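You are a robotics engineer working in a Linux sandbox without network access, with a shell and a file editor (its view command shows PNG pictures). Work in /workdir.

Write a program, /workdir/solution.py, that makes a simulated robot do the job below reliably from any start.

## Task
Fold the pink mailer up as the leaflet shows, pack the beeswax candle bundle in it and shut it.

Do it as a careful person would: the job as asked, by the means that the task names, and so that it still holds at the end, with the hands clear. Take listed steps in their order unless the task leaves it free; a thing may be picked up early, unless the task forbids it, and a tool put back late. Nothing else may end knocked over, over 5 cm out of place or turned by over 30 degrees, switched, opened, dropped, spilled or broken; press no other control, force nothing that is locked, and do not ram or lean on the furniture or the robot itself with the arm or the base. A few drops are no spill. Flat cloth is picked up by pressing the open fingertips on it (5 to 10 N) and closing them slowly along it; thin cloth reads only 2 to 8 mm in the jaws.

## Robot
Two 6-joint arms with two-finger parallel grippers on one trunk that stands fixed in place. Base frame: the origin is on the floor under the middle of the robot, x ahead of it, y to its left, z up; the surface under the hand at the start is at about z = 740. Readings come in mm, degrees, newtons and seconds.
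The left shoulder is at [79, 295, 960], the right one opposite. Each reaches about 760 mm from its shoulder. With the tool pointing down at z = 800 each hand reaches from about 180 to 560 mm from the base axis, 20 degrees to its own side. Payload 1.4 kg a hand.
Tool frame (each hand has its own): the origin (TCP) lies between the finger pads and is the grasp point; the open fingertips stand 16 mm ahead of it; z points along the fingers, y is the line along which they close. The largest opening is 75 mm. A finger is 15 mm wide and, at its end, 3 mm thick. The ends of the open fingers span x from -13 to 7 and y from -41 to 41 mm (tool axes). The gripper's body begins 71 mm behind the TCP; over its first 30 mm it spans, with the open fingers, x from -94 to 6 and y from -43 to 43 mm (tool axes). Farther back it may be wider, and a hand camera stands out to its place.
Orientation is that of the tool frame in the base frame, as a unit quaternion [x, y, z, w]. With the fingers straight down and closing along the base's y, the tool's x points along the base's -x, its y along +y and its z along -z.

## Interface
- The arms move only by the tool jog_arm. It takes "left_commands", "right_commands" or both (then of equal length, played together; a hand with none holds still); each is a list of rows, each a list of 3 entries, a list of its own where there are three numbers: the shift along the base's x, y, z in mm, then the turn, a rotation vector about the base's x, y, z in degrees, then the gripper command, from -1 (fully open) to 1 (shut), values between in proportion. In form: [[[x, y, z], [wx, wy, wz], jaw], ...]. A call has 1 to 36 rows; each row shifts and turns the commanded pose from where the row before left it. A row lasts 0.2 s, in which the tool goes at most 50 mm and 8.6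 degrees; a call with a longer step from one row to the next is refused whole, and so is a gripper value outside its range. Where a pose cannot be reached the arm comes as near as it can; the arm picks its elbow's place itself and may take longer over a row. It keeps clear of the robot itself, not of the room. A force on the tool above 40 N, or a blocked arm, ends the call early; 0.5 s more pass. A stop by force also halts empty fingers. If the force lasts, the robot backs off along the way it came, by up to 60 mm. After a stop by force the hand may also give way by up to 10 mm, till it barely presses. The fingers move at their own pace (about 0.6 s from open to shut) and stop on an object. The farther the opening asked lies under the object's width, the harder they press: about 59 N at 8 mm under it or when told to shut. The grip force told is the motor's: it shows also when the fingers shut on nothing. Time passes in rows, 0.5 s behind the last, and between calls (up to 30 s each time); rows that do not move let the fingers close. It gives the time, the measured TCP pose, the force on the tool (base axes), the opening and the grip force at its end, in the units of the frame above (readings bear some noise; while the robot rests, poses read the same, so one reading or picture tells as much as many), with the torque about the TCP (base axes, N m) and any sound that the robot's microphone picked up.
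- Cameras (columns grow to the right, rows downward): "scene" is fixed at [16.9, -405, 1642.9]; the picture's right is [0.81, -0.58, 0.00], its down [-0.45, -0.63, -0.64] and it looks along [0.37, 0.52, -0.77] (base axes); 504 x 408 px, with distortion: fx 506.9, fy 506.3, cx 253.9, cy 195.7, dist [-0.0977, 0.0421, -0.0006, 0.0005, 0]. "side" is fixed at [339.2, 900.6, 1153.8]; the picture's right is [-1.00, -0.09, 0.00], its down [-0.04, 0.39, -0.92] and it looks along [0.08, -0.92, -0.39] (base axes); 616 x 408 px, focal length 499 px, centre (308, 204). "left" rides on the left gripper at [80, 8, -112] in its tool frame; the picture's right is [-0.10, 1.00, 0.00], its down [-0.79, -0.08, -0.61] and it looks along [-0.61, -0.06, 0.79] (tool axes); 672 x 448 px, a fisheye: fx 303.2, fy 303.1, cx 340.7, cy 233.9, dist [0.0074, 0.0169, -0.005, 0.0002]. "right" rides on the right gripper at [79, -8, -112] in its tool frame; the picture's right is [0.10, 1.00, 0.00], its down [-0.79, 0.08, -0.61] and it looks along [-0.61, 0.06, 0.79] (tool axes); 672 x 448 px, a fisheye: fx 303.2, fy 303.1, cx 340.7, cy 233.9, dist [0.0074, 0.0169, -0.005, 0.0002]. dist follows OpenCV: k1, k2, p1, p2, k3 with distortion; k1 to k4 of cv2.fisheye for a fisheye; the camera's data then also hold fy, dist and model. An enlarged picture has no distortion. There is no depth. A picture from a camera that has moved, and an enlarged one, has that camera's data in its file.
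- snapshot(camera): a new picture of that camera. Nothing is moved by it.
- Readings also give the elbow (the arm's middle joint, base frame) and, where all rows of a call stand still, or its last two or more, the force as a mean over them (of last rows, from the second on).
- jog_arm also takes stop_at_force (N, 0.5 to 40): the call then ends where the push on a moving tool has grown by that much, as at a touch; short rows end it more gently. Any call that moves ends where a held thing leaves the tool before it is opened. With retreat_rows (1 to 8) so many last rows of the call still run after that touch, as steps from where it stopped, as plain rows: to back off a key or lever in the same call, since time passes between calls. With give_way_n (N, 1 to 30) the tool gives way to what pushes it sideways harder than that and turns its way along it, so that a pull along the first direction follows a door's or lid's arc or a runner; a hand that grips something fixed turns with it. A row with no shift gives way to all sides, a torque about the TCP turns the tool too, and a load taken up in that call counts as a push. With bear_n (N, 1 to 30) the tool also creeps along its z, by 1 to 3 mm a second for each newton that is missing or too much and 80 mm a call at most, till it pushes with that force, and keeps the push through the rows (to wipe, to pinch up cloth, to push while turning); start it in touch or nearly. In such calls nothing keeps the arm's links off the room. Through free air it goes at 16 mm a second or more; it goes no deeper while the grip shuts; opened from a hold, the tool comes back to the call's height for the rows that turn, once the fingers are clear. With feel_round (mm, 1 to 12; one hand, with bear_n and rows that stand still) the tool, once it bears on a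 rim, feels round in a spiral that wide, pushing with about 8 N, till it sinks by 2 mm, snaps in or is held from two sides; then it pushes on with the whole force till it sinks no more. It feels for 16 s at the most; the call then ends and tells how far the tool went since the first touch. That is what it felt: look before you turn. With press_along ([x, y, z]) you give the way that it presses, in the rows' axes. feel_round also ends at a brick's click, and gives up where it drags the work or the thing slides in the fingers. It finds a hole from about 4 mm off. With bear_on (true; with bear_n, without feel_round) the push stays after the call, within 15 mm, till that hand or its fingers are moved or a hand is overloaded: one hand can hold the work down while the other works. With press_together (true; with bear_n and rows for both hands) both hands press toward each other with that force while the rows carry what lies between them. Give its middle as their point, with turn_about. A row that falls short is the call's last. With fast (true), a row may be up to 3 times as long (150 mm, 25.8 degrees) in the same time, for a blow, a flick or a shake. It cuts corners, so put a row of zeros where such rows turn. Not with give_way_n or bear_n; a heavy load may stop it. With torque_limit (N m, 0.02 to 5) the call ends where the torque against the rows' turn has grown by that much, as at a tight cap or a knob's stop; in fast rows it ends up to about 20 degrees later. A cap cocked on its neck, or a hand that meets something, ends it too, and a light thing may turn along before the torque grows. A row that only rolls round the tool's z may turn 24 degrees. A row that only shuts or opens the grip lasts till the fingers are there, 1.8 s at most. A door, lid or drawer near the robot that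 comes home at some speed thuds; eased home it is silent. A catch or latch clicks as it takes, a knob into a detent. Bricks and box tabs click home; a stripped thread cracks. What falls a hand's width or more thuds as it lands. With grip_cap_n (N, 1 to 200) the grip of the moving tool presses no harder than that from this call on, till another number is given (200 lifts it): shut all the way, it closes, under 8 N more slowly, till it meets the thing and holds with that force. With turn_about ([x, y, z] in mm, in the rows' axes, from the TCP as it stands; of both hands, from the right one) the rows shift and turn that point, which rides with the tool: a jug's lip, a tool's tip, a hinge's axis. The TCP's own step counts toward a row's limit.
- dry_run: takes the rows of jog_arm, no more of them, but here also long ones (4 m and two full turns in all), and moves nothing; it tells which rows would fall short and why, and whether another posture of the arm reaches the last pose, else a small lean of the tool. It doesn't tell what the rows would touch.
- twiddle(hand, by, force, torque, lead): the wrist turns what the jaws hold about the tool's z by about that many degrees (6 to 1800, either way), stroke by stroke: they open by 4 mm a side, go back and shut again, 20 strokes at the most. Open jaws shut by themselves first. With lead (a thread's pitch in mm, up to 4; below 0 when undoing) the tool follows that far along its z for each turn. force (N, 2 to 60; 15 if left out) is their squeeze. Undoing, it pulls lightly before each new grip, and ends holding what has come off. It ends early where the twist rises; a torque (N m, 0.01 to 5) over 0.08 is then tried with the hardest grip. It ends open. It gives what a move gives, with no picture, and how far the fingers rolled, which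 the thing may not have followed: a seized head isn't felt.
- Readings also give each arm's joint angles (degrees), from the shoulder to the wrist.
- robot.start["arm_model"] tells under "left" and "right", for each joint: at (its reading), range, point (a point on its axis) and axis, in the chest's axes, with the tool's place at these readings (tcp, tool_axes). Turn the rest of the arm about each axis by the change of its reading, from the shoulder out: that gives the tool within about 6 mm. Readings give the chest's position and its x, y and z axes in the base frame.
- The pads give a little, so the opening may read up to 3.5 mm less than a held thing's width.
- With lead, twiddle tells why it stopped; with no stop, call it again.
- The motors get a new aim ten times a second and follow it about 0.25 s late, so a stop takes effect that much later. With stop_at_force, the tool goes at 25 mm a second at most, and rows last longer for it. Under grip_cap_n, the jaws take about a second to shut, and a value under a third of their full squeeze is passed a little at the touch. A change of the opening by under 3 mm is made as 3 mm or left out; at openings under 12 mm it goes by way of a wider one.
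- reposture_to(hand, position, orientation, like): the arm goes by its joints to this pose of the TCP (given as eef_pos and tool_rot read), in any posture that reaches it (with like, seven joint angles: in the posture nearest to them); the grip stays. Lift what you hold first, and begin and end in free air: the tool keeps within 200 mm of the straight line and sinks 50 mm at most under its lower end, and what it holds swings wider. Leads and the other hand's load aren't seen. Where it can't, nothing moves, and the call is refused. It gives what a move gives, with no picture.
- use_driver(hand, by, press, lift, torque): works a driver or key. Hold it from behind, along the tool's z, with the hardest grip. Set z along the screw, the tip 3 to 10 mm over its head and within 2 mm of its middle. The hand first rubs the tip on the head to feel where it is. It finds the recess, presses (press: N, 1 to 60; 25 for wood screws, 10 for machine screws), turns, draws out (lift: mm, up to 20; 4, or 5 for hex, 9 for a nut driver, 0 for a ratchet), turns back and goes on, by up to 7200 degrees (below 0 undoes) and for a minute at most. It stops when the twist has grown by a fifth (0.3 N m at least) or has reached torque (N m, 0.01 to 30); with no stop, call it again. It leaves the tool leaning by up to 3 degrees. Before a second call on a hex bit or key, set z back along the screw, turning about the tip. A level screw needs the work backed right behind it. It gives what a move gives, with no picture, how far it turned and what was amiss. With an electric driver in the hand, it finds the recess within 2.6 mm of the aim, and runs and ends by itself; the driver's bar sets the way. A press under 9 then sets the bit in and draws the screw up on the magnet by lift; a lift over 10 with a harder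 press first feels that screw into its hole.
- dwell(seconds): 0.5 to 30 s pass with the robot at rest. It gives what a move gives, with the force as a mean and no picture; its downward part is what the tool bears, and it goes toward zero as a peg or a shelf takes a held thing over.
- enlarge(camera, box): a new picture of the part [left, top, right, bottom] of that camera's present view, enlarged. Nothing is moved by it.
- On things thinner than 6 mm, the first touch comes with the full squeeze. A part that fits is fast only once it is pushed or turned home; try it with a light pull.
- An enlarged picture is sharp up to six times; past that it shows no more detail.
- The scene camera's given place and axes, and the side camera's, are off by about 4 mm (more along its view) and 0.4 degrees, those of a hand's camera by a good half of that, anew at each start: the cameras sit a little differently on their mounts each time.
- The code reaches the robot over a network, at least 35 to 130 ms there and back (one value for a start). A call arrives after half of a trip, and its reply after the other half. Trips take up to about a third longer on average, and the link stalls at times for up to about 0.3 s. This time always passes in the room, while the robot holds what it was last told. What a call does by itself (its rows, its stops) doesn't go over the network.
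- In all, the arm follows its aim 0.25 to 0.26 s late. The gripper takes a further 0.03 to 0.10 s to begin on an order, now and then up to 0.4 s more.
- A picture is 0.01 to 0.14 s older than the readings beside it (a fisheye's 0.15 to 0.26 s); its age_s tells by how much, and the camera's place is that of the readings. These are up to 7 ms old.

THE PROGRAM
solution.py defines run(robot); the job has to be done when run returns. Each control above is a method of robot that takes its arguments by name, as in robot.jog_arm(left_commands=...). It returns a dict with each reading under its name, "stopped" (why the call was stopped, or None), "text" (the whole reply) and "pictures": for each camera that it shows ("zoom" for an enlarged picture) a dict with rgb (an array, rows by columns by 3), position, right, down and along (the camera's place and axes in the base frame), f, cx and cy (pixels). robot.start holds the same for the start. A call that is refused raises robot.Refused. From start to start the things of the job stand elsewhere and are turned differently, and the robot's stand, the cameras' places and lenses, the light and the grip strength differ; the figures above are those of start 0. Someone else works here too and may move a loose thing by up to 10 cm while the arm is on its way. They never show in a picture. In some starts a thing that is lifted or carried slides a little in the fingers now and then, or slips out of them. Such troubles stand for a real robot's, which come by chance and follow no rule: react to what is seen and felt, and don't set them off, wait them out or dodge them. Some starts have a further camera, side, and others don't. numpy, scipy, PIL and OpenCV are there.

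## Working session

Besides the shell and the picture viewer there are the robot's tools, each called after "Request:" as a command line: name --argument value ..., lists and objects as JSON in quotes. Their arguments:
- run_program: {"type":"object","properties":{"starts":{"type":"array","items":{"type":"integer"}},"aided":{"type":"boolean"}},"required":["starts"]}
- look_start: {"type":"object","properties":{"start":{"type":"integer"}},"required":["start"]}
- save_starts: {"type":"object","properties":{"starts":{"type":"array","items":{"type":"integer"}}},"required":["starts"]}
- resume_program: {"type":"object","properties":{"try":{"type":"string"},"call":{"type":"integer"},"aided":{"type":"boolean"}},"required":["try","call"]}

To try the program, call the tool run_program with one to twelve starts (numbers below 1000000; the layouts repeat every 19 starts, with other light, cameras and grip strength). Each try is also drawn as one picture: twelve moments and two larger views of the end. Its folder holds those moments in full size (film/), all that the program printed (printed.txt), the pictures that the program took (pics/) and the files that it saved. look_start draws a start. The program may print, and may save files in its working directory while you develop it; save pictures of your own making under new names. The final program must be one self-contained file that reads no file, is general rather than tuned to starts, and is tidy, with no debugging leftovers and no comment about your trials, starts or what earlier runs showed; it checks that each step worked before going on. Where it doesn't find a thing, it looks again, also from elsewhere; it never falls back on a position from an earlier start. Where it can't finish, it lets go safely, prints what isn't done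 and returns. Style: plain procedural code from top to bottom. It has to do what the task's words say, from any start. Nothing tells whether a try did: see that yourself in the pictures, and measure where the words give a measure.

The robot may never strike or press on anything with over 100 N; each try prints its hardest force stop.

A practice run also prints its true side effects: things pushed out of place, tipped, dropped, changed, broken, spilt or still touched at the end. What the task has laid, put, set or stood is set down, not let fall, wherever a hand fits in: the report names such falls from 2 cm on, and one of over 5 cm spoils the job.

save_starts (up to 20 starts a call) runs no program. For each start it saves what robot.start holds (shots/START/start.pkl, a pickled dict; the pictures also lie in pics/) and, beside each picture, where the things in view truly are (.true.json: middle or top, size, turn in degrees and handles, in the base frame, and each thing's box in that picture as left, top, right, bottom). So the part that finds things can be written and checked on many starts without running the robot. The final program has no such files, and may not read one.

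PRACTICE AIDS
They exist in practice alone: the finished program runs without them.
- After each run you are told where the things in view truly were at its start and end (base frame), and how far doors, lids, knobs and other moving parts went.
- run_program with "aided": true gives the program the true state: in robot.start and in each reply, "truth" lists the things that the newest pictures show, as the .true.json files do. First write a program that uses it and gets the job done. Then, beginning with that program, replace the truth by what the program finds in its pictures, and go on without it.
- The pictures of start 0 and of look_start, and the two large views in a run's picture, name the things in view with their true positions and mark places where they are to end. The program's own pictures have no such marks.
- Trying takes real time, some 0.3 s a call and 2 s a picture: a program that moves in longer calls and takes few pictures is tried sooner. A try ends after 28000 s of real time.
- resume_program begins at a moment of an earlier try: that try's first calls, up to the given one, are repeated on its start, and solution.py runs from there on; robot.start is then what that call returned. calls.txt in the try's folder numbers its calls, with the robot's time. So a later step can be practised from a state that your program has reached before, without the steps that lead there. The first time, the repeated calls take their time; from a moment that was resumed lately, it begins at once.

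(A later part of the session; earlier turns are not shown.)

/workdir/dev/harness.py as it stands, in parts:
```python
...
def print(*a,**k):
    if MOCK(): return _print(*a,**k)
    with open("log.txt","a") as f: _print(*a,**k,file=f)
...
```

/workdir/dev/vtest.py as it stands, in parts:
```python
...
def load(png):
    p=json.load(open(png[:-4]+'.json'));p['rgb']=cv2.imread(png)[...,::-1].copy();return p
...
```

Request:
run_program --starts '[7,15,17]' --aided true

```text
start 7: the program ran to its end; ended at 155 s after 104 calls; force stops 0; side effects: none; picture: runs/094_start7/film.png
truly, at the start (base frame, mm): pink mailer middle [303.0, -69.0, 741.0], turned -13.0 degrees; beeswax candle bundle middle [368.0, -263.0, 757.0], turned -169.0 degrees; pink mailer inside top [304.0, -65.0, 743.0], turned -13.0 degrees; pink mailer back wall middle [321.0, 8.0, 741.0], turned to -0.0 degrees (shut 90.0, open 0.0); pink mailer left back ear middle [208.0, 33.0, 741.0], turned to 0.0 degrees (shut 90.0, open 0.0); pink mailer lid middle [338.0, 84.0, 741.0], turned to -0.0 degrees (shut 90.0, open 0.0); pink mailer left outer wall middle [184.0, -42.0, 741.0], turned to -0.0 degrees (shut 90.0, open 0.0); pink mailer left lid wing middle [238.0, 109.0, 741.0], turned to 0.0 degrees (shut 90.0, open 0.0); pink mailer left wall top middle [156.0, -35.0, 741.0], turned to -0.0 degrees (shut 90.0, open 0.0); pink mailer left inner wall middle [129.0, -29.0, 741.0], turned to -0.0 degrees (shut 90.0, open 0.0); pink mailer front wall middle [285.0, -146.0, 741.0], turned to 0.0 degrees (shut 90.0, open 0.0); pink mailer right back ear middle [433.0, -19.0, 741.0], turned to 0.0 degrees (shut 90.0, open 0.0); pink mailer left front ear middle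 [172.0, -119.0, 741.0], turned to -0.0 degrees (shut 90.0, open 0.0); pink mailer tuck flap middle [355.0, 157.0, 741.0], turned to -0.0 degrees (shut 90.0, open 0.0); pink mailer right lid wing middle [439.0, 62.0, 741.0], turned to 0.0 degrees (shut 90.0, open 0.0); pink mailer right outer wall middle [421.0, -97.0, 741.0], turned to -0.0 degrees (shut 90.0, open 0.0)
truly, at the end (base frame, mm): pink mailer middle [304.0, -66.0, 742.0], turned -13.0 degrees; beeswax candle bundle middle [368.0, -263.0, 757.0], turned -169.0 degrees; pink mailer inside top [305.0, -62.0, 743.0], turned -13.0 degrees; pink mailer front wall middle [287.0, -143.0, 744.0], turned to 6.8 degrees (shut 90.0, open 0.0); pink mailer right front ear middle [400.0, -167.0, 744.0], turned to 0.0 degrees (shut 90.0, open 0.0); pink mailer right outer wall middle [422.0, -92.0, 742.0], turned to 0.2 degrees (shut 90.0, open 0.0); pink mailer left front ear middle [174.0, -116.0, 744.0], turned to -0.0 degrees (shut 90.0, open 0.0); pink mailer right wall top middle [451.0, -99.0, 742.0], turned to -0.0 degrees (shut 90.0, open 0.0); pink mailer back wall middle [322.0, 12.0, 741.0], turned to -0.0 degrees (shut 90.0, open 0.0); pink mailer left outer wall middle [185.0, -39.0, 742.0], turned to 0.6 degrees (shut 90.0, open 0.0); pink mailer right inner wall middle [478.0, -105.0, 742.0], turned to -0.0 degrees (shut 90.0, open 0.0); pink mailer right back ear middle [434.0, -15.0, 742.0], turned to 0.0 degrees (shut 90.0, open 0.0); pink mailer left wall top middle [157.0, -32.0, 742.0], turned to -0.1 degrees (shut 90.0, open 0.0); pink mailer left back ear middle [208.0, 36.0, 742.0], turned to 0.0 degrees (shut 90.0, open 0.0); pink mailer left inner wall middle [130.0, -26.0, 742.0], turned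 to -0.0 degrees (shut 90.0, open 0.0); pink mailer lid middle [339.0, 88.0, 741.0], turned to 0.0 degrees (shut 90.0, open 0.0)
truly, parts that move: pink mailer back wall turns from 90 (shut) to 0 (open) degrees: -0 at the start, -0 to 0.1 on the way, -0 at the end; pink mailer left back ear turns from 90 (shut) to 0 (open) degrees: 0 at the start, 0 to 0 on the way, 0 at the end; pink mailer lid turns from 90 (shut) to 0 (open) degrees: -0 at the start, -0 to 0.2 on the way, 0 at the end; pink mailer left outer wall turns from 90 (shut) to 0 (open) degrees: -0 at the start, -0 to 1 on the way, 0.6 at the end; pink mailer left lid wing turns from 90 (shut) to 0 (open) degrees: 0 at the start, 0 to 0 on the way, 0 at the end; pink mailer left wall top turns from 90 (shut) to 0 (open) degrees: -0 at the start, -0.1 to -0 on the way, -0.1 at the end; pink mailer left inner wall turns from 90 (shut) to 0 (open) degrees: -0 at the start, -0 to -0 on the way, -0 at the end; pink mailer front wall turns from 90 (shut) to 0 (open) degrees: 0 at the start, 0 to 25.7 on the way, 6.8 at the end

start 15: the program crashed; ended at 38 s after 20 calls; force stops 0; side effects: none; picture: runs/094_start15/film.png
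truly, at the start (base frame, mm): pink mailer middle [269.0, 149.0, 741.0], turned -49.0 degrees; beeswax candle bundle middle [242.0, -292.0, 757.0], turned 159.0 degrees; pink mailer inside top [272.0, 152.0, 743.0], turned -49.0 degrees; pink mailer back wall middle [329.0, 202.0, 741.0], turned to -0.0 degrees (shut 90.0, open 0.0); pink mailer lid middle [388.0, 254.0, 741.0], turned to -0.0 degrees (shut 90.0, open 0.0); pink mailer right back ear middle [405.0, 114.0, 741.0], turned to 0.0 degrees (shut 90.0, open 0.0); pink mailer right lid wing middle [456.0, 177.0, 741.0], turned to 0.0 degrees (shut 90.0, open 0.0); pink mailer right outer wall middle [350.0, 58.0, 741.0], turned to -0.0 degrees (shut 90.0, open 0.0); pink mailer left back ear middle [251.0, 288.0, 741.0], turned to 0.0 degrees (shut 90.0, open 0.0); pink mailer left lid wing middle [320.0, 332.0, 741.0], turned to 0.0 degrees (shut 90.0, open 0.0); pink mailer tuck flap middle [443.0, 302.0, 741.0], turned to -0.0 degrees (shut 90.0, open 0.0); pink mailer right wall top middle [369.0, 37.0, 741.0], turned to 0.0 degrees (shut 90.0, open 0.0); pink mailer left outer wall middle [189.0, 241.0, 741.0], turned to -0.0 degrees (shut 90.0, open 0.0); pink mailer front wall middle [210.0, 97.0, 741.0], turned to 0.0 degrees (shut 90.0, open 0.0); pink mailer right front ear middle [287.0, 11.0, 741.0], turned to -0.0 degrees (shut 90.0, open 0.0); pink mailer right inner wall middle [387.0, 15.0, 741.0], turned to 0.0 degrees (shut 90.0, open 0.0)
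truly, at the end (base frame, mm): pink mailer middle [269.0, 149.0, 741.0], turned -49.0 degrees; beeswax candle bundle middle [242.0, -292.0, 757.0], turned 159.0 degrees; pink mailer inside top [272.0, 152.0, 743.0], turned -49.0 degrees; pink mailer left lid wing middle [320.0, 332.0, 741.0], turned to 0.0 degrees (shut 90.0, open 0.0); pink mailer left back ear middle [251.0, 288.0, 741.0], turned to 0.0 degrees (shut 90.0, open 0.0); pink mailer lid middle [388.0, 254.0, 741.0], turned to -0.0 degrees (shut 90.0, open 0.0); pink mailer tuck flap middle [443.0, 302.0, 741.0], turned to -0.0 degrees (shut 90.0, open 0.0); pink mailer left wall top middle [170.0, 262.0, 741.0], turned to 0.0 degrees (shut 90.0, open 0.0); pink mailer left inner wall middle [151.0, 284.0, 741.0], turned to 0.0 degrees (shut 90.0, open 0.0); pink mailer back wall middle [329.0, 202.0, 741.0], turned to -0.0 degrees (shut 90.0, open 0.0); pink mailer left outer wall middle [189.0, 241.0, 741.0], turned to -0.0 degrees (shut 90.0, open 0.0); pink mailer right lid wing middle [456.0, 177.0, 741.0], turned to 0.0 degrees (shut 90.0, open 0.0); pink mailer left front ear middle [134.0, 185.0, 741.0], turned to -0.0 degrees (shut 90.0, open 0.0); pink mailer right back ear middle [405.0, 114.0, 741.0], turned to 0.0 degrees (shut 90.0, open 0.0); pink mailer front wall middle [210.0, 97.0, 741.0], turned to 0.0 degrees (shut 90.0, open 0.0); pink mailer right outer wall middle [350.0, 58.0, 741.0], turned to -0.0 degrees (shut 90.0, open 0.0)
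truly, parts that move: pink mailer back wall turns from 90 (shut) to 0 (open) degrees: -0 at the start, -0 to -0 on the way, -0 at the end; pink mailer lid turns from 90 (shut) to 0 (open) degrees: -0 at the start, -0 to -0 on the way, -0 at the end; pink mailer right back ear turns from 90 (shut) to 0 (open) degrees: 0 at the start, 0 to 0 on the way, 0 at the end; pink mailer right lid wing turns from 90 (shut) to 0 (open) degrees: 0 at the start, 0 to 0 on the way, 0 at the end; pink mailer right outer wall turns from 90 (shut) to 0 (open) degrees: -0 at the start, -0 to -0 on the way, -0 at the end; pink mailer left back ear turns from 90 (shut) to 0 (open) degrees: 0 at the start, 0 to 0 on the way, 0 at the end; pink mailer left lid wing turns from 90 (shut) to 0 (open) degrees: 0 at the start, 0 to 0 on the way, 0 at the end; pink mailer tuck flap turns from 90 (shut) to 0 (open) degrees: -0 at the start, -0 to -0 on the way, -0 at the end
Traceback (most recent call last):
  File "solution.py", line 1825, in run
    def run(robot): stages(robot,find_mailer,calibrate,trials)
                    ~~~~~~^^^^^^^^^^^^^^^^^^^^^^^^^^^^^^^^^^^^
  File "solution.py", line 1784, in stages
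    try: f()
         ~^^
  File "solution.py", line 1821, in trials
    hand,flap,rise=choose_handle((300,60,0));print(hand,flap)
    ^^^^^^^^^^^^^^
TypeError: cannot unpack non-iterable NoneType object

start 17: the program ran to its end; ended at 163 s after 104 calls; force stops 0; side effects: none; picture: runs/094_start17/film.png
truly, at the start (base frame, mm): pink mailer middle [321.0, 130.0, 741.0], turned -59.0 degrees; beeswax candle bundle middle [433.0, -94.0, 757.0], turned -164.0 degrees; pink mailer inside top [324.0, 132.0, 743.0], turned -59.0 degrees; pink mailer left back ear middle [327.0, 270.0, 741.0], turned to 0.0 degrees (shut 90.0, open 0.0); pink mailer left outer wall middle [257.0, 234.0, 741.0], turned to -0.0 degrees (shut 90.0, open 0.0); pink mailer left wall top middle [242.0, 259.0, 741.0], turned to 0.0 degrees (shut 90.0, open 0.0); pink mailer left inner wall middle [228.0, 283.0, 741.0], turned to 0.0 degrees (shut 90.0, open 0.0); pink mailer left lid wing middle [403.0, 301.0, 741.0], turned to 0.0 degrees (shut 90.0, open 0.0); pink mailer back wall middle [389.0, 172.0, 741.0], turned to -0.0 degrees (shut 90.0, open 0.0); pink mailer left front ear middle [194.0, 188.0, 741.0], turned to -0.0 degrees (shut 90.0, open 0.0); pink mailer lid middle [455.0, 212.0, 741.0], turned to -0.0 degrees (shut 90.0, open 0.0); pink mailer front wall middle [253.0, 89.0, 741.0], turned to 0.0 degrees (shut 90.0, open 0.0); pink mailer tuck flap middle [519.0, 251.0, 741.0], turned to -0.0 degrees (shut 90.0, open 0.0); pink mailer right back ear middle [448.0, 72.0, 741.0], turned to 0.0 degrees (shut 90.0, open 0.0); pink mailer right outer wall middle [384.0, 26.0, 741.0], turned to -0.0 degrees (shut 90.0, open 0.0); pink mailer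 right lid wing middle [510.0, 125.0, 741.0], turned to 0.0 degrees (shut 90.0, open 0.0)
truly, at the end (base frame, mm): pink mailer middle [319.0, 127.0, 742.0], turned -59.0 degrees; beeswax candle bundle middle [433.0, -94.0, 757.0], turned -164.0 degrees; pink mailer inside top [322.0, 129.0, 743.0], turned -59.0 degrees; pink mailer front wall middle [251.0, 86.0, 743.0], turned to 3.1 degrees (shut 90.0, open 0.0); pink mailer right front ear middle [312.0, -12.0, 743.0], turned to 0.0 degrees (shut 90.0, open 0.0); pink mailer right outer wall middle [382.0, 24.0, 742.0], turned to 0.4 degrees (shut 90.0, open 0.0); pink mailer left front ear middle [192.0, 185.0, 743.0], turned to -0.0 degrees (shut 90.0, open 0.0); pink mailer right wall top middle [397.0, -1.0, 742.0], turned to -0.1 degrees (shut 90.0, open 0.0); pink mailer back wall middle [387.0, 169.0, 742.0], turned to 0.0 degrees (shut 90.0, open 0.0); pink mailer left outer wall middle [256.0, 231.0, 742.0], turned to 0.6 degrees (shut 90.0, open 0.0); pink mailer right inner wall middle [412.0, -25.0, 742.0], turned to -0.0 degrees (shut 90.0, open 0.0); pink mailer right back ear middle [446.0, 69.0, 742.0], turned to 0.1 degrees (shut 90.0, open 0.0); pink mailer left wall top middle [240.0, 256.0, 742.0], turned to -0.0 degrees (shut 90.0, open 0.0); pink mailer left back ear middle [325.0, 267.0, 742.0], turned to 0.4 degrees (shut 90.0, open 0.0); pink mailer left inner wall middle [226.0, 280.0, 742.0], turned to -0.0 degrees (shut 90.0, open 0.0); pink mailer lid middle [453.0, 209.0, 742.0], turned to -0.0 degrees (shut 90.0, open 0.0)
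truly, parts that move: pink mailer left back ear turns from 90 (shut) to 0 (open) degrees: 0 at the start, 0 to 0.4 on the way, 0.4 at the end; pink mailer left outer wall turns from 90 (shut) to 0 (open) degrees: -0 at the start, -0 to 0.7 on the way, 0.6 at the end; pink mailer left wall top turns from 90 (shut) to 0 (open) degrees: 0 at the start, 0 to 0 on the way, -0 at the end; pink mailer left inner wall turns from 90 (shut) to 0 (open) degrees: 0 at the start, 0 to 0 on the way, -0 at the end; pink mailer left lid wing turns from 90 (shut) to 0 (open) degrees: 0 at the start, 0 to 0 on the way, 0 at the end; pink mailer back wall turns from 90 (shut) to 0 (open) degrees: -0 at the start, -0 to 0.1 on the way, 0 at the end; pink mailer left front ear turns from 90 (shut) to 0 (open) degrees: -0 at the start, -0 to -0 on the way, -0 at the end; pink mailer lid turns from 90 (shut) to 0 (open) degrees: -0 at the start, -0 to -0 on the way, -0 at the end
```

```bash
cd /workdir && for s in 7 17; do sed -n '/== calibrate/,$p' runs/094_start$s/log.txt | sed -E 's/!! .*left the tool.*/LEFT/; s/ +/ /g; s/\[ /[/g; s/ \]/]/g' | cut -c1-130; done
```

```text
== calibrate call 20
right {'name': 'front', 'crease': array([25., -54.]), 'out': array([0., -1.]), 'length': np.float64(51.400000000000006), 'roll': 0
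TRIAL 7 15 0.72 -2 22 17
 -2 a=0.2 ez=0.2 psi=-2.2 out=[-105.1 -1.1] in=[-36.5 1.5] w=68.7 g=16 F=[-11. 25.] bv=-2.4
 0 a=2.2 ez=2.0 psi=-0.4 out=[-105.6 0.5] in=[-37.2 0.9] w=68.4 g=15 F=[-10. 24.] bv=-2.4
 3 a=6.2 ez=5.5 psi=2.4 out=[-105.1 4.1] in=[-36.7 1.2] w=68.4 g=14 F=[-11. 24.] bv=-2.4
 6 a=10.1 ez=8.9 psi=5.1 out=[-104.4 7.5] in=[-36.6 1.5] w=68.1 g=13 F=[-10. 25.] bv=-2.2
 9 a=14.4 ez=12.7 psi=8.1 out=[-102.9 11.1] in=[-35.8 1.6] w=67.8 g=11 F=[-10. 24.] bv=-2.2
 12 a=18.8 ez=16.4 psi=11.2 out=[-101.3 14.7] in=[-35.1 1.6] w=67.5 g=9 F=[-11. 23.] bv=-2.2
TRIAL 2 15 0.72 -2 22 17
 -2 a=2.6 ez=2.3 psi=-1.7 out=[-106.5 -1.5] in=[-38.5 0.5] w=68.1 g=15 F=[-6. 24.] bv=-2.5
 0 a=4.7 ez=4.2 psi=-0.1 out=[-106.5 0.8] in=[-38.4 0.9] w=68.1 g=14 F=[-6. 25.] bv=-2.5
 3 a=8.0 ez=7.1 psi=2.7 out=[-105.9 4.3] in=[-38.1 1.1] w=67.8 g=13 F=[-5. 25.] bv=-2.5
 6 a=11.7 ez=10.3 psi=5.8 out=[-105.1 7.8] in=[-37.6 0.9] w=67.8 g=11 F=[-5. 25.] bv=-2.5
 9 a=15.7 ez=13.8 psi=8.6 out=[-104.3 11.7] in=[-37.5 1.6] w=67.5 g=11 F=[-6. 25.] bv=-1.6
 12 a=20.1 ez=17.5 psi=11.9 out=[-103. 15.1] in=[-37.5 1.3] w=66.9 g=16 F=[-5. 24.] bv=-1.6
TRIAL 2 15 0.3 -3 22 17
 -3 a=3.5 ez=3.1 psi=-2.1 out=[-106.3 -1.6] in=[-42.5 0.7] w=63.9 g=8 F=[-5. 26.] bv=-2.8
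 0 a=7.1 ez=6.3 psi=0.8 out=[-106.5 1.9] in=[-42.9 1.] w=63.6 g=16 F=[-4. 24.] bv=-2.8
 3 a=10.6 ez=9.4 psi=3.4 out=[-105.8 4.6] in=[-42.6 0.8] w=63.3 g=14 F=[-5. 25.] bv=-2.8
 6 a=13.7 ez=12.1 psi=6.6 out=[-105.4 8.4] in=[-42.5 1.2] w=63.3 g=14 F=[-6. 26.] bv=-2.8
 9 a=16.0 ez=14.1 psi=9.5 out=[-104.7 11.6] in=[-42.6 1.2] w=63.0 g=12 F=[-5. 25.] bv=-2.8
 12 a=19.5 ez=17.0 psi=12.1 out=[-103.7 14.8] in=[-42.4 1.6] w=62.7 g=11 F=[-5. 24.] bv=-2.8
TRIAL 2 25 0.5 -2 22 17
 -2 a=4.2 ez=3.7 psi=-1.8 out=[-106.1 -1.3] in=[-41.3 0.6] w=64.8 g=17 F=[-7. 26.] bv=-2.1
 0 a=6.6 ez=5.9 psi=0.1 out=[-106.4 0.6] in=[-41.9 0.5] w=64.5 g=20 F=[-5. 26.] bv=-2.1
 3 a=10.6 ez=9.4 psi=3.4 out=[-105.8 4.8] in=[-42.9 1.] w=63.0 g=19 F=[-5. 25.] bv=-2.1
 6 a=13.9 ez=12.3 psi=6.6 out=[-105.5 8.] in=[-45. 1.] w=60.9 g=18 F=[-6. 25.] bv=-2.1
 9 a=14.5 ez=12.8 psi=11.0 out=[-104.2 11.4] in=[-52.7 1.4] w=52.5 g=12 F=[-5. 24.] bv=-2.1
 12 a=17.3 ez=15.2 psi=13.6 out=[-103.7 13.6] in=[-52.7 1.3] w=52.5 g=12 F=[-5. 24.] bv=-2.1
TRIAL 7 25 0.3 -3 22 17
 -3 a=4.6 ez=4.1 psi=-2.5 out=[-104.2 -1.3] in=[-40. 1.6] w=64.2 g=13 F=[-9. 25.] bv=-2.3
 0 a=9.9 ez=8.8 psi=0.2 out=[-104.6 1.2] in=[-41.3 1.] w=63.3 g=21 F=[-10. 26.] bv=-2.3
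 3 a=14.3 ez=12.6 psi=3.6 out=[-104.3 4.8] in=[-41.4 0.9] w=63.0 g=22 F=[-10. 24.] bv=-2.3
 6 a=17.5 ez=15.3 psi=6.0 out=[-103.5 7.5] in=[-41.2 1.] w=62.7 g=20 F=[-10. 24.] bv=-2.3
 9 a=21.5 ez=18.7 psi=9.1 out=[-102. 11.1] in=[-42.4 1.5] w=60.3 g=19 F=[-10. 25.] bv=-2.3
 12 a=18.4 ez=16.1 psi=13.0 out=[-99. 13.6] in=[-48.4 1.9] w=51.9 g=7 F=[-8. 24.] bv=-0.3
TRIAL 0 10 0.5 -2 22 17
 -2 a=6.7 ez=6.0 psi=-1.6 out=[-106.4 -1.6] in=[-41. 0.2] w=65.4 g=12 F=[-6. 26.] bv=-1.7
 0 a=9.4 ez=8.3 psi=0.5 out=[-106.3 0.8] in=[-40.9 0.3] w=65.4 g=11 F=[-4. 25.] bv=-1.7
 3 a=13.3 ez=11.7 psi=3.3 out=[-105.9 4.5] in=[-40.9 0.7] w=65.1 g=10 F=[-4. 25.] bv=-1.7
 6 a=17.2 ez=15.1 psi=6.2 out=[-105.3 7.5] in=[-40.9 0.5] w=64.8 g=8 F=[-4. 24.] bv=-1.7
 9 a=21.3 ez=18.5 psi=9.1 out=[-103.9 11.4] in=[-40.3 1.2] w=64.5 g=7 F=[-4. 25.] bv=-1.7
 12 a=25.7 ez=22.1 psi=12.4 out=[-102.2 14.9] in=[-39.8 1.2] w=63.9 g=10 F=[-5. 25.] bv=-1.7
[155] end: fr=7 | box [0 -2 2] -1
== trials call 104
== calibrate call 20
left {'name': 'front', 'crease': array([25., -54.]), 'out': array([0., -1.]), 'length': np.float64(51.400000000000006), 'roll': 0}
TRIAL 7 15 0.72 -2 22 17
 -2 a=0.1 ez=0.1 psi=-2.2 out=[-104.4 -0.4] in=[-36.4 2.1] w=68.0 g=11 F=[-8. 27.] bv=-6.6
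 0 a=0.9 ez=0.8 psi=-1.3 out=[-105.1 0.3] in=[-37.1 1.8] w=68.0 g=10 F=[-9. 25.] bv=-6.6
 3 a=5.0 ez=4.4 psi=1.6 out=[-104.5 3.5] in=[-36.5 1.6] w=68.0 g=10 F=[-10. 25.] bv=-6.6
 6 a=9.3 ez=8.2 psi=4.7 out=[-104. 7.8] in=[-36.5 2.2] w=67.7 g=15 F=[-10. 25.] bv=-6.6
 9 a=12.8 ez=11.3 psi=7.3 out=[-103. 10.5] in=[-36.3 1.9] w=67.3 g=14 F=[-10. 24.] bv=-6.6
 12 a=16.8 ez=14.7 psi=10.1 out=[-101.9 13.5] in=[-35.9 1.8] w=67.0 g=12 F=[-11. 24.] bv=-6.6
TRIAL 2 15 0.72 -2 22 17
 -2 a=0.6 ez=0.5 psi=-1.7 out=[-106.4 -0.1] in=[-38.7 2.] w=67.7 g=10 F=[-3. 28.] bv=-6.6
 0 a=1.4 ez=1.2 psi=-0.9 out=[-106.8 0.3] in=[-39.1 1.3] w=67.7 g=10 F=[-4. 25.] bv=-6.6
 3 a=5.8 ez=5.2 psi=2.3 out=[-106.2 4.7] in=[-39. 2.] w=67.3 g=9 F=[-4. 25.] bv=-6.6
 6 a=9.8 ez=8.7 psi=5.3 out=[-105.8 7.6] in=[-39.1 1.4] w=67.0 g=15 F=[-5. 25.] bv=-6.6
 9 a=13.4 ez=11.8 psi=7.8 out=[-105.1 11.1] in=[-38.7 2.] w=67.0 g=14 F=[-6. 25.] bv=-6.6
 12 a=17.6 ez=15.4 psi=10.9 out=[-103.6 14.5] in=[-38.5 2.1] w=66.2 g=12 F=[-6. 25.] bv=-6.6
TRIAL 2 15 0.3 -3 22 17
 -3 a=1.6 ez=1.4 psi=-2.2 out=[-106. -0.5] in=[-42.7 2.] w=63.4 g=8 F=[-4. 26.] bv=-7.0
 0 a=3.6 ez=3.2 psi=0.1 out=[-106.7 2.] in=[-44.8 1.9] w=61.9 g=10 F=[-4. 24.] bv=-7.0
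 3 a=7.2 ez=6.4 psi=3.1 out=[-106.2 4.7] in=[-44.4 1.3] w=61.9 g=8 F=[-5. 26.] bv=-7.0
 6 a=11.1 ez=9.8 psi=6.1 out=[-105.7 8.1] in=[-44.4 1.5] w=61.6 g=15 F=[-6. 24.] bv=-7.0
 9 a=14.6 ez=12.9 psi=8.8 out=[-104.7 11.2] in=[-43.9 1.7] w=61.6 g=13 F=[-5. 24.] bv=-7.0
 12 a=18.2 ez=15.9 psi=11.6 out=[-103.8 14.3] in=[-43.9 2.] w=61.2 g=12 F=[-5. 23.] bv=-7.0
TRIAL 2 25 0.5 -2 22 17
 -2 a=2.2 ez=2.0 psi=-1.8 out=[-106.2 -0.6] in=[-40.3 1.5] w=65.9 g=23 F=[-4. 28.] bv=-7.1
 0 a=2.5 ez=2.2 psi=-0.7 out=[-106.8 0.9] in=[-41. 1.7] w=65.9 g=22 F=[-6. 26.] bv=-7.1
 3 a=6.3 ez=5.6 psi=2.3 out=[-106.7 4.2] in=[-40.9 1.5] w=65.9 g=21 F=[-4. 26.] bv=-7.1
 6 a=11.3 ez=10.0 psi=7.0 out=[-104.5 8.7] in=[-51.6 2.2] w=53.3 g=15 F=[-4. 24.] bv=-5.7
 9 a=14.0 ez=12.3 psi=9.5 out=[-103.7 10.8] in=[-51.1 2.] w=53.3 g=15 F=[-5. 24.] bv=-5.7
 12 a=17.1 ez=15.0 psi=12.2 out=[-102.3 13.1] in=[-50.2 1.8] w=53.3 g=14 F=[-5. 24.] bv=-5.7
TRIAL 7 25 0.3 -3 22 17
 -3 a=2.5 ez=2.2 psi=-2.5 out=[-104.3 -1.3] in=[-41. 1.4] w=63.4 g=10 F=[-8. 26.] bv=-6.9
 0 a=4.4 ez=3.9 psi=-0.7 out=[-104.3 0.9] in=[-41.7 1.7] w=62.6 g=26 F=[-9. 25.] bv=-6.1
 3 a=8.4 ez=7.5 psi=2.4 out=[-103.2 4.3] in=[-41.4 1.7] w=61.9 g=23 F=[-10. 25.] bv=-6.1
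 6 a=11.6 ez=10.3 psi=4.9 out=[-103.2 6.9] in=[-41.5 1.7] w=61.9 g=21 F=[-10. 24.] bv=-6.1
 9 a=14.8 ez=13.0 psi=9.5 out=[-102.1 10.6] in=[-49.2 1.8] w=53.6 g=16 F=[-9. 23.] bv=-6.1
 12 a=17.1 ez=15.0 psi=11.7 out=[-101.6 12.3] in=[-49.1 1.4] w=53.6 g=15 F=[-10. 24.] bv=-6.1
TRIAL 0 10 0.5 -2 22 17
 -2 a=3.3 ez=2.9 psi=-1.7 out=[-107.5 -1.] in=[-42.3 1.] w=65.2 g=12 F=[-4. 27.] bv=-8.2
 0 a=5.4 ez=4.8 psi=0.2 out=[-108.2 1.6] in=[-43. 1.3] w=65.2 g=10 F=[-3. 25.] bv=-8.2
 3 a=8.8 ez=7.8 psi=2.8 out=[-107.8 4.6] in=[-42.6 1.5] w=65.2 g=10 F=[-4. 26.] bv=-8.2
 6 a=12.3 ez=10.9 psi=5.7 out=[-107.3 7.9] in=[-42.8 1.4] w=64.8 g=8 F=[-4. 25.] bv=-8.2
 9 a=13.5 ez=11.9 psi=8.6 out=[-106.6 11.4] in=[-42.5 1.7] w=64.8 g=8 F=[-4. 27.] bv=-8.2
 12 a=17.4 ez=15.3 psi=11.6 out=[-105.5 14.5] in=[-42.4 1.6] w=64.4 g=7 F=[-4. 24.] bv=-8.2
[163] end: fr=3 | box [0 -7 2] -1
== trials call 104
```

```bash
cd /workdir && awk '/== side1/{f=1} f' runs/093_start1/log.txt | grep -v '^hold' | sed -E 's/ l(t|i|o|fe|be)=[0-9?\/]+//g; s/ r\[[^]]*\]//; s/ g[0-9]+//; s/ +/ /g; s/stopped in row [0-9]+ //; s/; the commanded.*//' | cut -c1-130 | head -44
```

```text
== side1 call 703
 see 114 l lfe 89/78(1) lbe 89/77(2)
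 see 115 r lfe 89/78(1) lbe 89/77(2) rt 0/-6(8) ri 0/7(8)
[1463] lift: ro=55/1 rt=27/-6 ri=10
 see 116 r lfe 89/77(2) lbe 89/77(2)
 see 117 r lfe 89/77(2) lbe 89/77(2) lt 85/70(5) li 95/105(11)
[1480] over: rbe=97/83 ro=91/26 rt=16/7 ri=-10/6 ba=86 fr=88 rfe=98/88
e[29.8 2.3 1.1] F[15 -8 18] w53.4
[1483] 80: ro=91/26 rt=17/7 ri=-12/6
e[21.5 2.4 2 ] F[15 -6 25] w52.2
[1485] 65: ro=91/26 rt=17/7 ri=-12/6
e[8.4 3 3.9] F[14 -6 22] w52.2
[1488] 50: ro=91/26 rt=16/7 ri=-11/6
e[-2.7 4.3 6.4] F[ 9 -6 17] w52.8
[1490] 38: ro=91/26 rt=13/7 ri=-8/6
e[-9.6 5.9 10.7] F[ 6 -5 16] w53.1
[1491] 27: ro=67/26 rt=11/7 ri=0/6
e[ 3.8 -3.6 -12 ] F[-1 -4 7] w52.5
[1500] up: rbe=90/83 ro=90/26 rt=2/7 ri=-5/6 ba=88 fr=88 rfe=90
e[ 34.7 -6.3 -17.3] F[ 8 -1 1] w32.3
[1504] deep: rbe=112/83 ro=91/26 rt=32/7 ri=0/6 ba=87 fr=88 rfe=112/88
e[38.5 -1.6 17.1] F[18 -6 24] w26.2
[1509] squeezed: ro=91/26 rt=28/7 ri=2/6
e[21.6 -1.1 9.7] F[ 4 -1 10] w5.1 e[-1.6 -0.9 2.1] r[-0.9 0.1 1.3] F[-6 -5 22] w0.0 g46
[1512] dragged: ro=90/26 rt=19/7 ri=-0/6
e[42 -4.2 1.3] F[ 6 -1 4] w18.2
[1514] dragged: ro=90/26 rt=16/7 ri=0/6
e[47.6 -9.6 -3.8] F[ 3 -1 10] w18.2
which [104. 42.]
 see 118 r lfe 89/77(2) lbe 89/77(3) lt 85/70(6) li 95/106(11) rt 17/80(9) ri 3/101(9)
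[1521] seated: rbe=89 ro=85/82 rt=17/80 ri=3/101 ba=88 fr=88 rfe=89
[1529] 6: ro=85/82 rt=11/80 ri=-1/101
e[ 18.9 -12.8 -18.4] F[2 1 3] w0.0
[1530] 15: ro=74/82 rt=16/80 ri=2/101
e[ 33.6 -34.7 -40.5] F[ 1 -1 2] w0.0
 see 119 r lfe 89/77(2) lbe 89/77(3) lt 85/70(5) li 94/105(11) rw 86/93(1) rt 15/90(9) ri 2/93(10)
[1551] top: rbe=88 ro=80/70 rt=-4/90 ri=-6/93 ba=88 fr=91 rfe=89
e[ 8.8 -2.1 -15.5] F[-1 0 11] w16.6
[1556] deep: rbe=90/87 ro=90/70 rt=17/90 ri=12/93 ba=88 fr=91 rfe=91
e[ 1.5 1 22.1] F[ 9 -9 25] w27.2
 !! 1557.2 ['(right hand): the held thing left the tool
 !! 1562.9 ['(right hand): the held thing left the tool
[1566] squeezed: ro=90/70 rt=7/90 ri=3/93
e[ 5.2 1.2 24.7] F[ 3 -7 20] w6.1 e[-0.6 0.4 2 ] r[ 0.3 0.1 -0.1] F[-5 -3 21] w0.0 g46
```

```bash
cd /workdir && sed -n '95,277p' src/c_vision.py
```

```text
    probes = np.vstack([points - 3.5 * across, points - 1.2 * across, far_side + 1.2 * across, far_side + 3.5 * across])
    depth = depth_to_card(places, eye, unit(probes - eye)).reshape(4, -1) - np.linalg.norm(points - eye, axis=1)
    inside, outside = np.isfinite(depth[:2]).all(0), np.isfinite(depth[2:])
    grey = cut & (band[:, 0] > 1.2) & (depth[2] > -3) & (depth[1] > -25)
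    near, far = inside & (grey | ~outside.any(0)), grey & outside.all(0)
    return np.r_[points[near], far_side[far]], np.r_[across[near], -across[far]], np.r_[panel[near], panel[far]]


def rim_pixels(picture, camera, rim):
    """Each rim point's pixel and the normal there."""
    points, across = rim[:2]
    pixels = project(picture, camera, points)
    along = project(picture, camera, points + np.cross(across, unit(points - camera[0]))) - pixels
    normal = unit(along[:, ::-1] * [1, -1])
    return pixels, normal * np.sign(((project(picture, camera, points + across) - pixels) * normal).sum(1))[:, None]


def find_edges(picture, pixels, normal, reach):
    """Along each normal the offset at which pink ends, and whether it ends within reach."""
    steps = np.arange(-np.ceil(reach.max()) - 3, np.ceil(reach.max()) + 3.1, 0.5)
    lines = pixels[:, None] + steps[:, None] * normal[:, None]
    pink, clear = sample(picture["pink"], lines), sample(picture["clear"], lines)
    fall, steps = pink[:, 2:-6] - pink[:, 6:-2], steps[4:-4]
    peak = (fall >= np.roll(fall, 1, 1)) & (fall >= np.roll(fall, -1, 1)) & (fall > 0.2) & (abs(steps) < reach[:, None])
    peak &= (pink[:, :-8] > 0.7) & (clear[:, 8:] > 0.5)
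    best = np.clip((peak / (1 + abs(steps))).argmax(1), 1, len(steps) - 2)
    before, top, after = (fall[np.arange(len(best)), best + k] for k in (-1, 0, 1))
    return steps[best] + 0.25 * np.clip((before - after) / np.minimum(before - 2 * top + after, -1e-6), -1, 1), peak.any(1)


def edge_slopes(picture, camera, rim, normal):
    """By how many pixels each rim point moves along its normal with each part of the belief; pixels a mm."""
    points, panel, slot = rim[0], rim[2], BELIEF["slot"]
    pixels = project(picture, camera, points)
    pull = np.array([((project(picture, camera, points + way) - pixels) * normal).sum(1) for way in np.eye(3)]).T
    wrench = np.c_[pull, np.cross(points, pull)]
    slopes = -wrench @ camera[2]
    slopes[:, slot["place"]] = wrench @ np.c_[np.eye(6, 2), screws(UP[None], from_box((0, 0, 0)))]
    for name, (turn, shift) in list(panel_places().items())[1:]:
        carried = np.array([name in hinges_of(child) for child in PANELS])[panel]
        hinge = screws((turn @ PANELS[name]["axis"])[None], turn @ PANELS[name]["crease"] + shift)
        slopes[:, slot[name]] = carried[:, None] * (wrench @ hinge)
    return slopes, np.linalg.norm(pull, axis=1)


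def fit_edges(picture, prior, reaches):
    """Moves the belief so that the mailer's rim lies on the picture's edges; gives the new covariance."""
    cov, weights = BELIEF["cov"], np.linalg.inv(BELIEF["cov"])
    for widest in reaches:
        camera = camera_of(picture)
        rim = visible_rim(camera[0])
        pixels, normal = rim_pixels(picture, camera, rim)
        slopes, scale = edge_slopes(picture, camera, rim, normal)
        reach = np.minimum(3 + 3 * np.sqrt(((slopes @ BELIEF["cov"]) * slopes).sum(1)), widest)
        offset, found = find_edges(picture, pixels, normal, reach)
        slopes, offset, noise = slopes[found], offset[found], 0.8 + 0.7 * scale[found]
        step = np.zeros(len(prior))
        for _ in range(6):
            trust = 1 / (1 + ((offset - slopes @ step) / (0.5 + widest / 5)) ** 2) / noise ** 2
            cov = np.linalg.inv(weights + (slopes.T * trust) @ slopes)
            step = cov @ (slopes.T @ (trust * offset) + weights @ (prior - BELIEF["mean"]))
        BELIEF["mean"] += step
    return (cov + cov.T) / 2


def evidence(picture, reach):
    """For each rim point up to 1 where the picture bears it out, below 0 where it speaks against it; its panel."""
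    camera = camera_of(picture)
    rim = visible_rim(camera[0])
    pixels, normal = rim_pixels(picture, camera, rim)
    offset, found = find_edges(picture, pixels, normal, np.full(len(pixels), reach))
    clear = sample(picture["clear"], pixels[:, None] + normal[:, None] * [[-reach], [0], [reach]]).min(1)
    return np.where(found, 1 - (offset / reach) ** 2, -0.6 * clear), rim[2]


def scan_fold(picture, name, expected):
    """Tries a fold at many angles and keeps the one that the picture and the expectation favour."""
    spread = doubt(name)[0]
    tries = expected + np.arange(-3 * spread, 3 * spread, 2.5)
    tries, scores = tries[(tries > (-2 if PANELS[name]["parent"] == "base" else -40)) & (tries < 125)], []
    for degrees in tries:
        value(name)[:] = degrees
        scores.append(evidence(picture, 6)[0].sum() - ((degrees - expected) / spread) ** 2)
    value(name)[:] = tries[np.argmax(scores)]


def search_place(picture, span, turns):
    """Tries the mailer at many places round the expected one and keeps the best."""
    camera, (x, y, yaw) = camera_of(picture), value("place")
    grid = np.arange(-span, span + 1, 9.0)
    shifts = np.array(np.meshgrid(grid, grid, [0.0])).reshape(3, -1, 1).transpose(1, 2, 0)
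    kind = cv2.blur((2 * picture["pink"] - 1) * picture["clear"], (3, 3))
    best = (-np.inf, x, y, yaw)
    for turn in turns:
        value("place")[:] = x, y, yaw + turn
        points, across = (part[::4] for part in visible_rim(camera[0])[:2])
        inside, outside = (sample(kind, project(picture, camera, points + step * across + shifts)) for step in (-7, 7))
        score = np.maximum(np.minimum(inside, -outside), 0).sum(1) + 0.7 * np.minimum(inside, 0).sum(1)
        best = max(best, (score.max(), *(shifts[score.argmax(), 0, :2] + (x, y)), wrap(yaw + turn)))
    value("place")[:] = best[1:]


def settle(picture, prior):
    """Fits the mailer to a picture, scanning the doubtful folds; gives the covariance, the votes and their panels."""
    fit_edges(picture, prior, (30, 18, 10, 6))
    for name in FOLDS:
        if doubt(name)[0] > 4.5:
            scan_fold(picture, name, prior[BELIEF["slot"][name]][0])
    return fit_edges(picture, prior, (9, 6, 4, 3)), *evidence(picture, 3.5)


def see(picture):
    """Brings the belief in line with a picture; leaves it as it was and gives False where the two do not agree."""
    prior, spread = BELIEF["mean"].copy(), BELIEF["cov"].copy()
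    if doubt("place")[0] > 25:
        turns = np.arange(-180, 180, 5)
        search_place(picture, min(2.5 * doubt("place")[0], 300), turns[abs(turns) < 3 * doubt("place")[2]])
        if doubt("place")[0] > 200:
            prior = BELIEF["mean"].copy()
    cov, votes, panels = settle(picture, prior)
    for index, name in enumerate(FOLDS, 1):
        if votes[panels == index].sum() < -3 and votes.clip(0).sum() > 25:
            kept = {key: BELIEF[key].copy() for key in ("mean", "cov")}
            for hinge in hinges_of(name):
                expect(hinge, angle(hinge), 25)
            again = settle(picture, prior)
            if min(again[1].clip(0).sum() - votes.clip(0).sum(), again[1].sum() - votes.sum()) > 8:
                cov, votes, panels = again
            else:
                BELIEF.update(kept)
    S["votes"] = votes[votes > 0].sum(), -votes[votes < 0].sum()  #D
    agrees = votes.clip(0).sum() > 25 - 2 * votes.clip(None, 0).sum()
    BELIEF.update(mean=BELIEF["mean"] if agrees else prior, cov=cov if agrees else spread)
    return agrees


def fingertip_near(picture, pixel):
    """The middle of the dark fingertip's end near this pixel."""
    window = np.mgrid[-16:16:0.25, -14:14:0.25][::-1].transpose(1, 2, 0) + pixel
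    light = sample(picture["rgb"].max(2).astype("f4"), window)
    dark = light < (np.percentile(light, 4) + np.percentile(light[:24], 10)) / 2
    blobs = cv2.connectedComponents(dark.astype("u1"))[1]
    return window[blobs == np.bincount(blobs[-1], dark[-1]).argmax()][:480].mean(0)


def see_fingertips(picture):
    """The open fingertips in a hand's picture tell how its camera sits on the hand."""
    hand, cov = picture["name"], BELIEF["cov"]
    tip, tool = fingertips(hand, picture["q"])
    ends = tip + np.array([(4.3, k * (opening(hand) / 2 + 2.5), -1) for k in (-1, 1)]) @ tool.T
    expected = project(picture, camera_of(picture), ends)
    slopes = np.zeros((4, len(cov)))
    for k in np.arange(len(cov))[BELIEF["slot"][hand]]:
        BELIEF["mean"][k] += 1
        slopes[:, k] = (project(picture, camera_of(picture), ends) - expected).ravel()
        BELIEF["mean"][k] -= 1
    miss = np.array([fingertip_near(picture, pixel) - pixel for pixel in expected]).ravel()
    weights = np.linalg.inv(slopes @ cov @ slopes.T + 1.2 * np.eye(4))
    if miss @ weights @ miss < 16:
        gain = cov @ slopes.T @ weights
        BELIEF["mean"] += gain @ miss
        BELIEF["cov"] = cov - gain @ slopes @ cov


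def follow(picture):
    """Finds the mailer in a hand's picture; gives by how many mm it lies off the expected place."""
    before = value("place").copy()
    for name in ARM:
        expect(name + " joints", value(name + " joints"), 0.1)
    if not see(picture):
        for name in FOLDS:
            expect(name, angle(name), 12)
        if not see(picture):
            expect("place", before, [45, 45, 20])
            if not (see(take_picture("scene")) | see(picture)):
                raise Trouble("the mailer is not seen where it should be")
    return np.linalg.norm((value("place") - before) * [1, 1, 2])


def look(hand):
    return follow(take_picture(hand))
```

```bash
cd /workdir && python3 - <<'E'
import re,glob,numpy as np,collections
D=collections.defaultdict(list)
for f in sorted(glob.glob('runs/093_*/log.txt')):
    L=open(f).read().split('\n')
    for a,b in zip(L,L[1:]):
        m=re.match(r'\[\d+\] ([\w ]+):',a);e=re.match(r'e\[(.*?)\]',b)
        if m and e: D[m[1]].append(round(np.linalg.norm([float(x) for x in e[1].split()])))
for k in ('over','27','up','deep','squeezed','dragged','6','15','top','squared','carried','gripped','overfolded'): print(k,sorted(D[k]))
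for f in sorted(glob.glob('runs/093_start[049]/log.txt')):
    print(f[5:15],re.findall(r'lift: (?:.*?)([lr]o=\d+)/[-\d]+ [lr]t=\d\d',open(f).read()))
E
python3 - <<'E'
import pickle,numpy as np
for s in (0,4,9,1):
  o=''
  for ck in ('bring_blank','raise_front','raise_back2','turn_mailer','ears1','fold_ears','side1','side2','fold_lid_flaps','pack_bundle'):
    try: T=pickle.load(open(f'/workdir/runs/093_start{s}/ck_{ck}.pkl','rb'))[4]['true']['box']
    except: continue
    o+=f' {ck[:9]}({T[0]:.0f},{T[1]:.0f},{T[3]:.0f})'
  print(s,o)
E
sed -n '/== pack_bundle/,$p' /workdir/runs/093_start4/log.txt | sed -E 's/ (r|l)(t|i|o|fe|be)=[0-9?\/]+//g; s/ r\[[^]]*\]//; s/ +/ /g' | grep -v ' see ' | cut -c1-140
```

```text
over [3, 4, 4, 5, 7, 7, 7, 9, 30]
27 [11, 12, 13, 13, 14, 14, 15, 16, 17]
up [3, 4, 4, 6, 7, 7, 8, 9, 39]
deep [3, 3, 4, 4, 4, 6, 12, 12, 13, 13, 13, 13, 13, 13, 13, 13, 14, 14, 16, 17, 17, 17, 17, 17, 17, 17, 18, 18, 18, 22, 42, 45]
squeezed [1, 1, 1, 2, 2, 2, 3, 3, 4, 4, 4, 4, 5, 5, 5, 6, 7, 8, 8, 8, 8, 9, 9, 9, 9, 9, 10, 10, 11, 13, 24, 25]
dragged [2, 3, 3, 3, 4, 4, 4, 5, 5, 5, 5, 6, 6, 6, 6, 6, 6, 7, 7, 8, 8, 8, 8, 8, 8, 8, 9, 9, 9, 9, 9, 9, 9, 10, 10, 11, 11, 11, 11, 11, 11, 11, 12, 12, 12, 13, 18, 20, 21, 21, 21, 22, 22, 23, 23, 24, 26, 26, 26, 26, 28, 35, 42, 49]
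6 [2, 2, 4, 4, 4, 5, 5, 5, 5, 5, 5, 6, 6, 6, 6, 6, 6, 7, 7, 7, 7, 8, 12, 14, 16, 16, 16, 16, 16, 17, 29]
15 [4, 4, 5, 5, 5, 5, 6, 6, 6, 6, 7, 7, 7, 8, 8, 8, 8, 8, 9, 9, 9, 9, 12, 17, 18, 18, 18, 18, 19, 19, 63]
top [9, 10, 10, 10, 11, 11, 11, 12, 12, 12, 13, 13, 14, 14, 14, 14, 18, 18, 19, 20, 20, 20, 21, 24]
squared [4, 4, 4, 5, 5, 5, 6, 6, 6, 7, 7, 10]
carried [2, 2, 3, 3, 3, 3, 4, 5, 5, 5, 6, 6, 7, 7, 7, 7, 8, 8, 8, 8, 9, 12, 13]
gripped [2, 3, 3]
overfolded [3, 4, 5, 5, 6, 6, 6, 7]
093_start0 ['lo=68', 'ro=68']
093_start4 ['lo=72']
093_start9 ['lo=64', 'ro=60']
0  bring_bla(300,81,0) raise_fro(298,80,0) raise_bac(292,54,1) turn_mail(377,2,-90) ears1(380,0,-90) fold_ears(382,2,-90) side1(383,6,-90) side2(388,-4,-90) fold_lid_(379,-5,-89) pack_bund(383,-3,-94)
4  bring_bla(298,78,1) raise_fro(298,80,3) raise_bac(296,56,3) turn_mail(377,3,-90) ears1(380,0,-90) fold_ears(383,3,-90) side1(389,9,-91) side2(393,6,-90) fold_lid_(385,-7,-95) pack_bund(392,3,-103)
9  bring_bla(303,61,-1) raise_fro(298,77,-2) raise_bac(302,51,-6) turn_mail(381,0,-89) ears1(381,-1,-89) fold_ears(384,1,-89) side1(386,3,-89) side2(387,1,-89) fold_lid_(398,-6,-94) pack_bund(412,6,-102)
1  bring_bla(302,79,1) raise_fro(298,81,1) raise_bac(293,70,2) turn_mail(374,11,-89) ears1(376,10,-89) fold_ears(378,11,-89) side1(383,14,-90)
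== pack_bundle call 709
[1460] stop: lw=87/54 tu=44 rw=83 | box [ 4 -3 1] 2
e[0.8 1 0.1] F[-2 9 -2] w0.0 g37
[1477] [25, 64, 3, 0]: ba=92/88 lid=25/-1 lw=87/52 tu=67/44 rw=83 | box [ 2 -1 1] 1
e[ 0.4 0.9 -1.8] F[-5 4 3] w45.8 g0 [-0.3 0.1 0. ]
[1483] [42, 72, 3, 0]: ba=92/88 lid=43/-1 lw=87/52 tu=70/44 rw=86/83 | box [ 2 -2 1] 1
e[0.4 0.4 2.2] F[-3 2 3] w45.8 g0 [ 0.1 -0. 0. ]
[1487] [52, 85, 4, 0]: ba=92/88 lid=57/-1 lw=88/52 tu=80/44 rw=88/83 | box [ 2 -0 1] 1
e[ 0.9 -1.4 -1.2] F[ 1 -2 4] w46.1 g1 [ 0.5 -0.1 0. ]
[1490] [56, 100, 5, 0]: ba=91/88 lid=62/-1 lw=88/52 tu=94/44 rw=88/83 | box [2 1 1] 1
e[ 0.9 -2.8 -1.2] F[ 2 -6 4] w46.3 g2 [-0.1 0. 0. ]
[1492] [58, 113, 6, 1]: ba=91/88 lid=64/-1 lw=88/52 tu=111/44 rw=88/83 | box [2 1 1] 1
e[ 1.2 -1 0.8] F[ 6 -8 3] w46.3 g2 [ 0.2 -0. 0. ]
[1495] [64, 113, 6, 3]: ba=91/88 lid=73/-1 lw=88/52 tu=107/44 rw=88/83 | box [2 2 1] 1
e[ 1.2 -2.5 -3.4] F[-3 -2 0] w46.3 g2 [-0.3 0.1 0. ]
[1497] [72, 111, 6, 3]: lid=78/-1 lw=88/52 tu=109/44 rw=88/83 | box [2 2 1] 1
e[1.3 0 1 ] F[-1 -4 3] w46.3 g1 [ 0. -0. 0.]
[1500] turned: lid=83/-1 lw=88/52 tu=95/44 rw=88/83 | box [1 3 1] 1
e[ 2.7 0.3 -9 ] F[ 4 -2 2] w46.1 g1
[1502] pressed: ba=91/88 lid=91/-1 lw=89/52 tu=88/44 rw=89/83 | box [1 3 1] 1
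e[ 2.4 2.1 -2.3] F[ 5 -3 9] w45.8 g0
[1511] free: ba=91/88 lid=91/-1 lw=89/52 tu=88/44 rw=89/83 | box [1 3 1] 1
[1540] end: ba=91?/88 lid=91/-1 lw=89/52 tu=88?/44 rw=89/83 | box [1 3 1] 1
== close_mailer call 761
```

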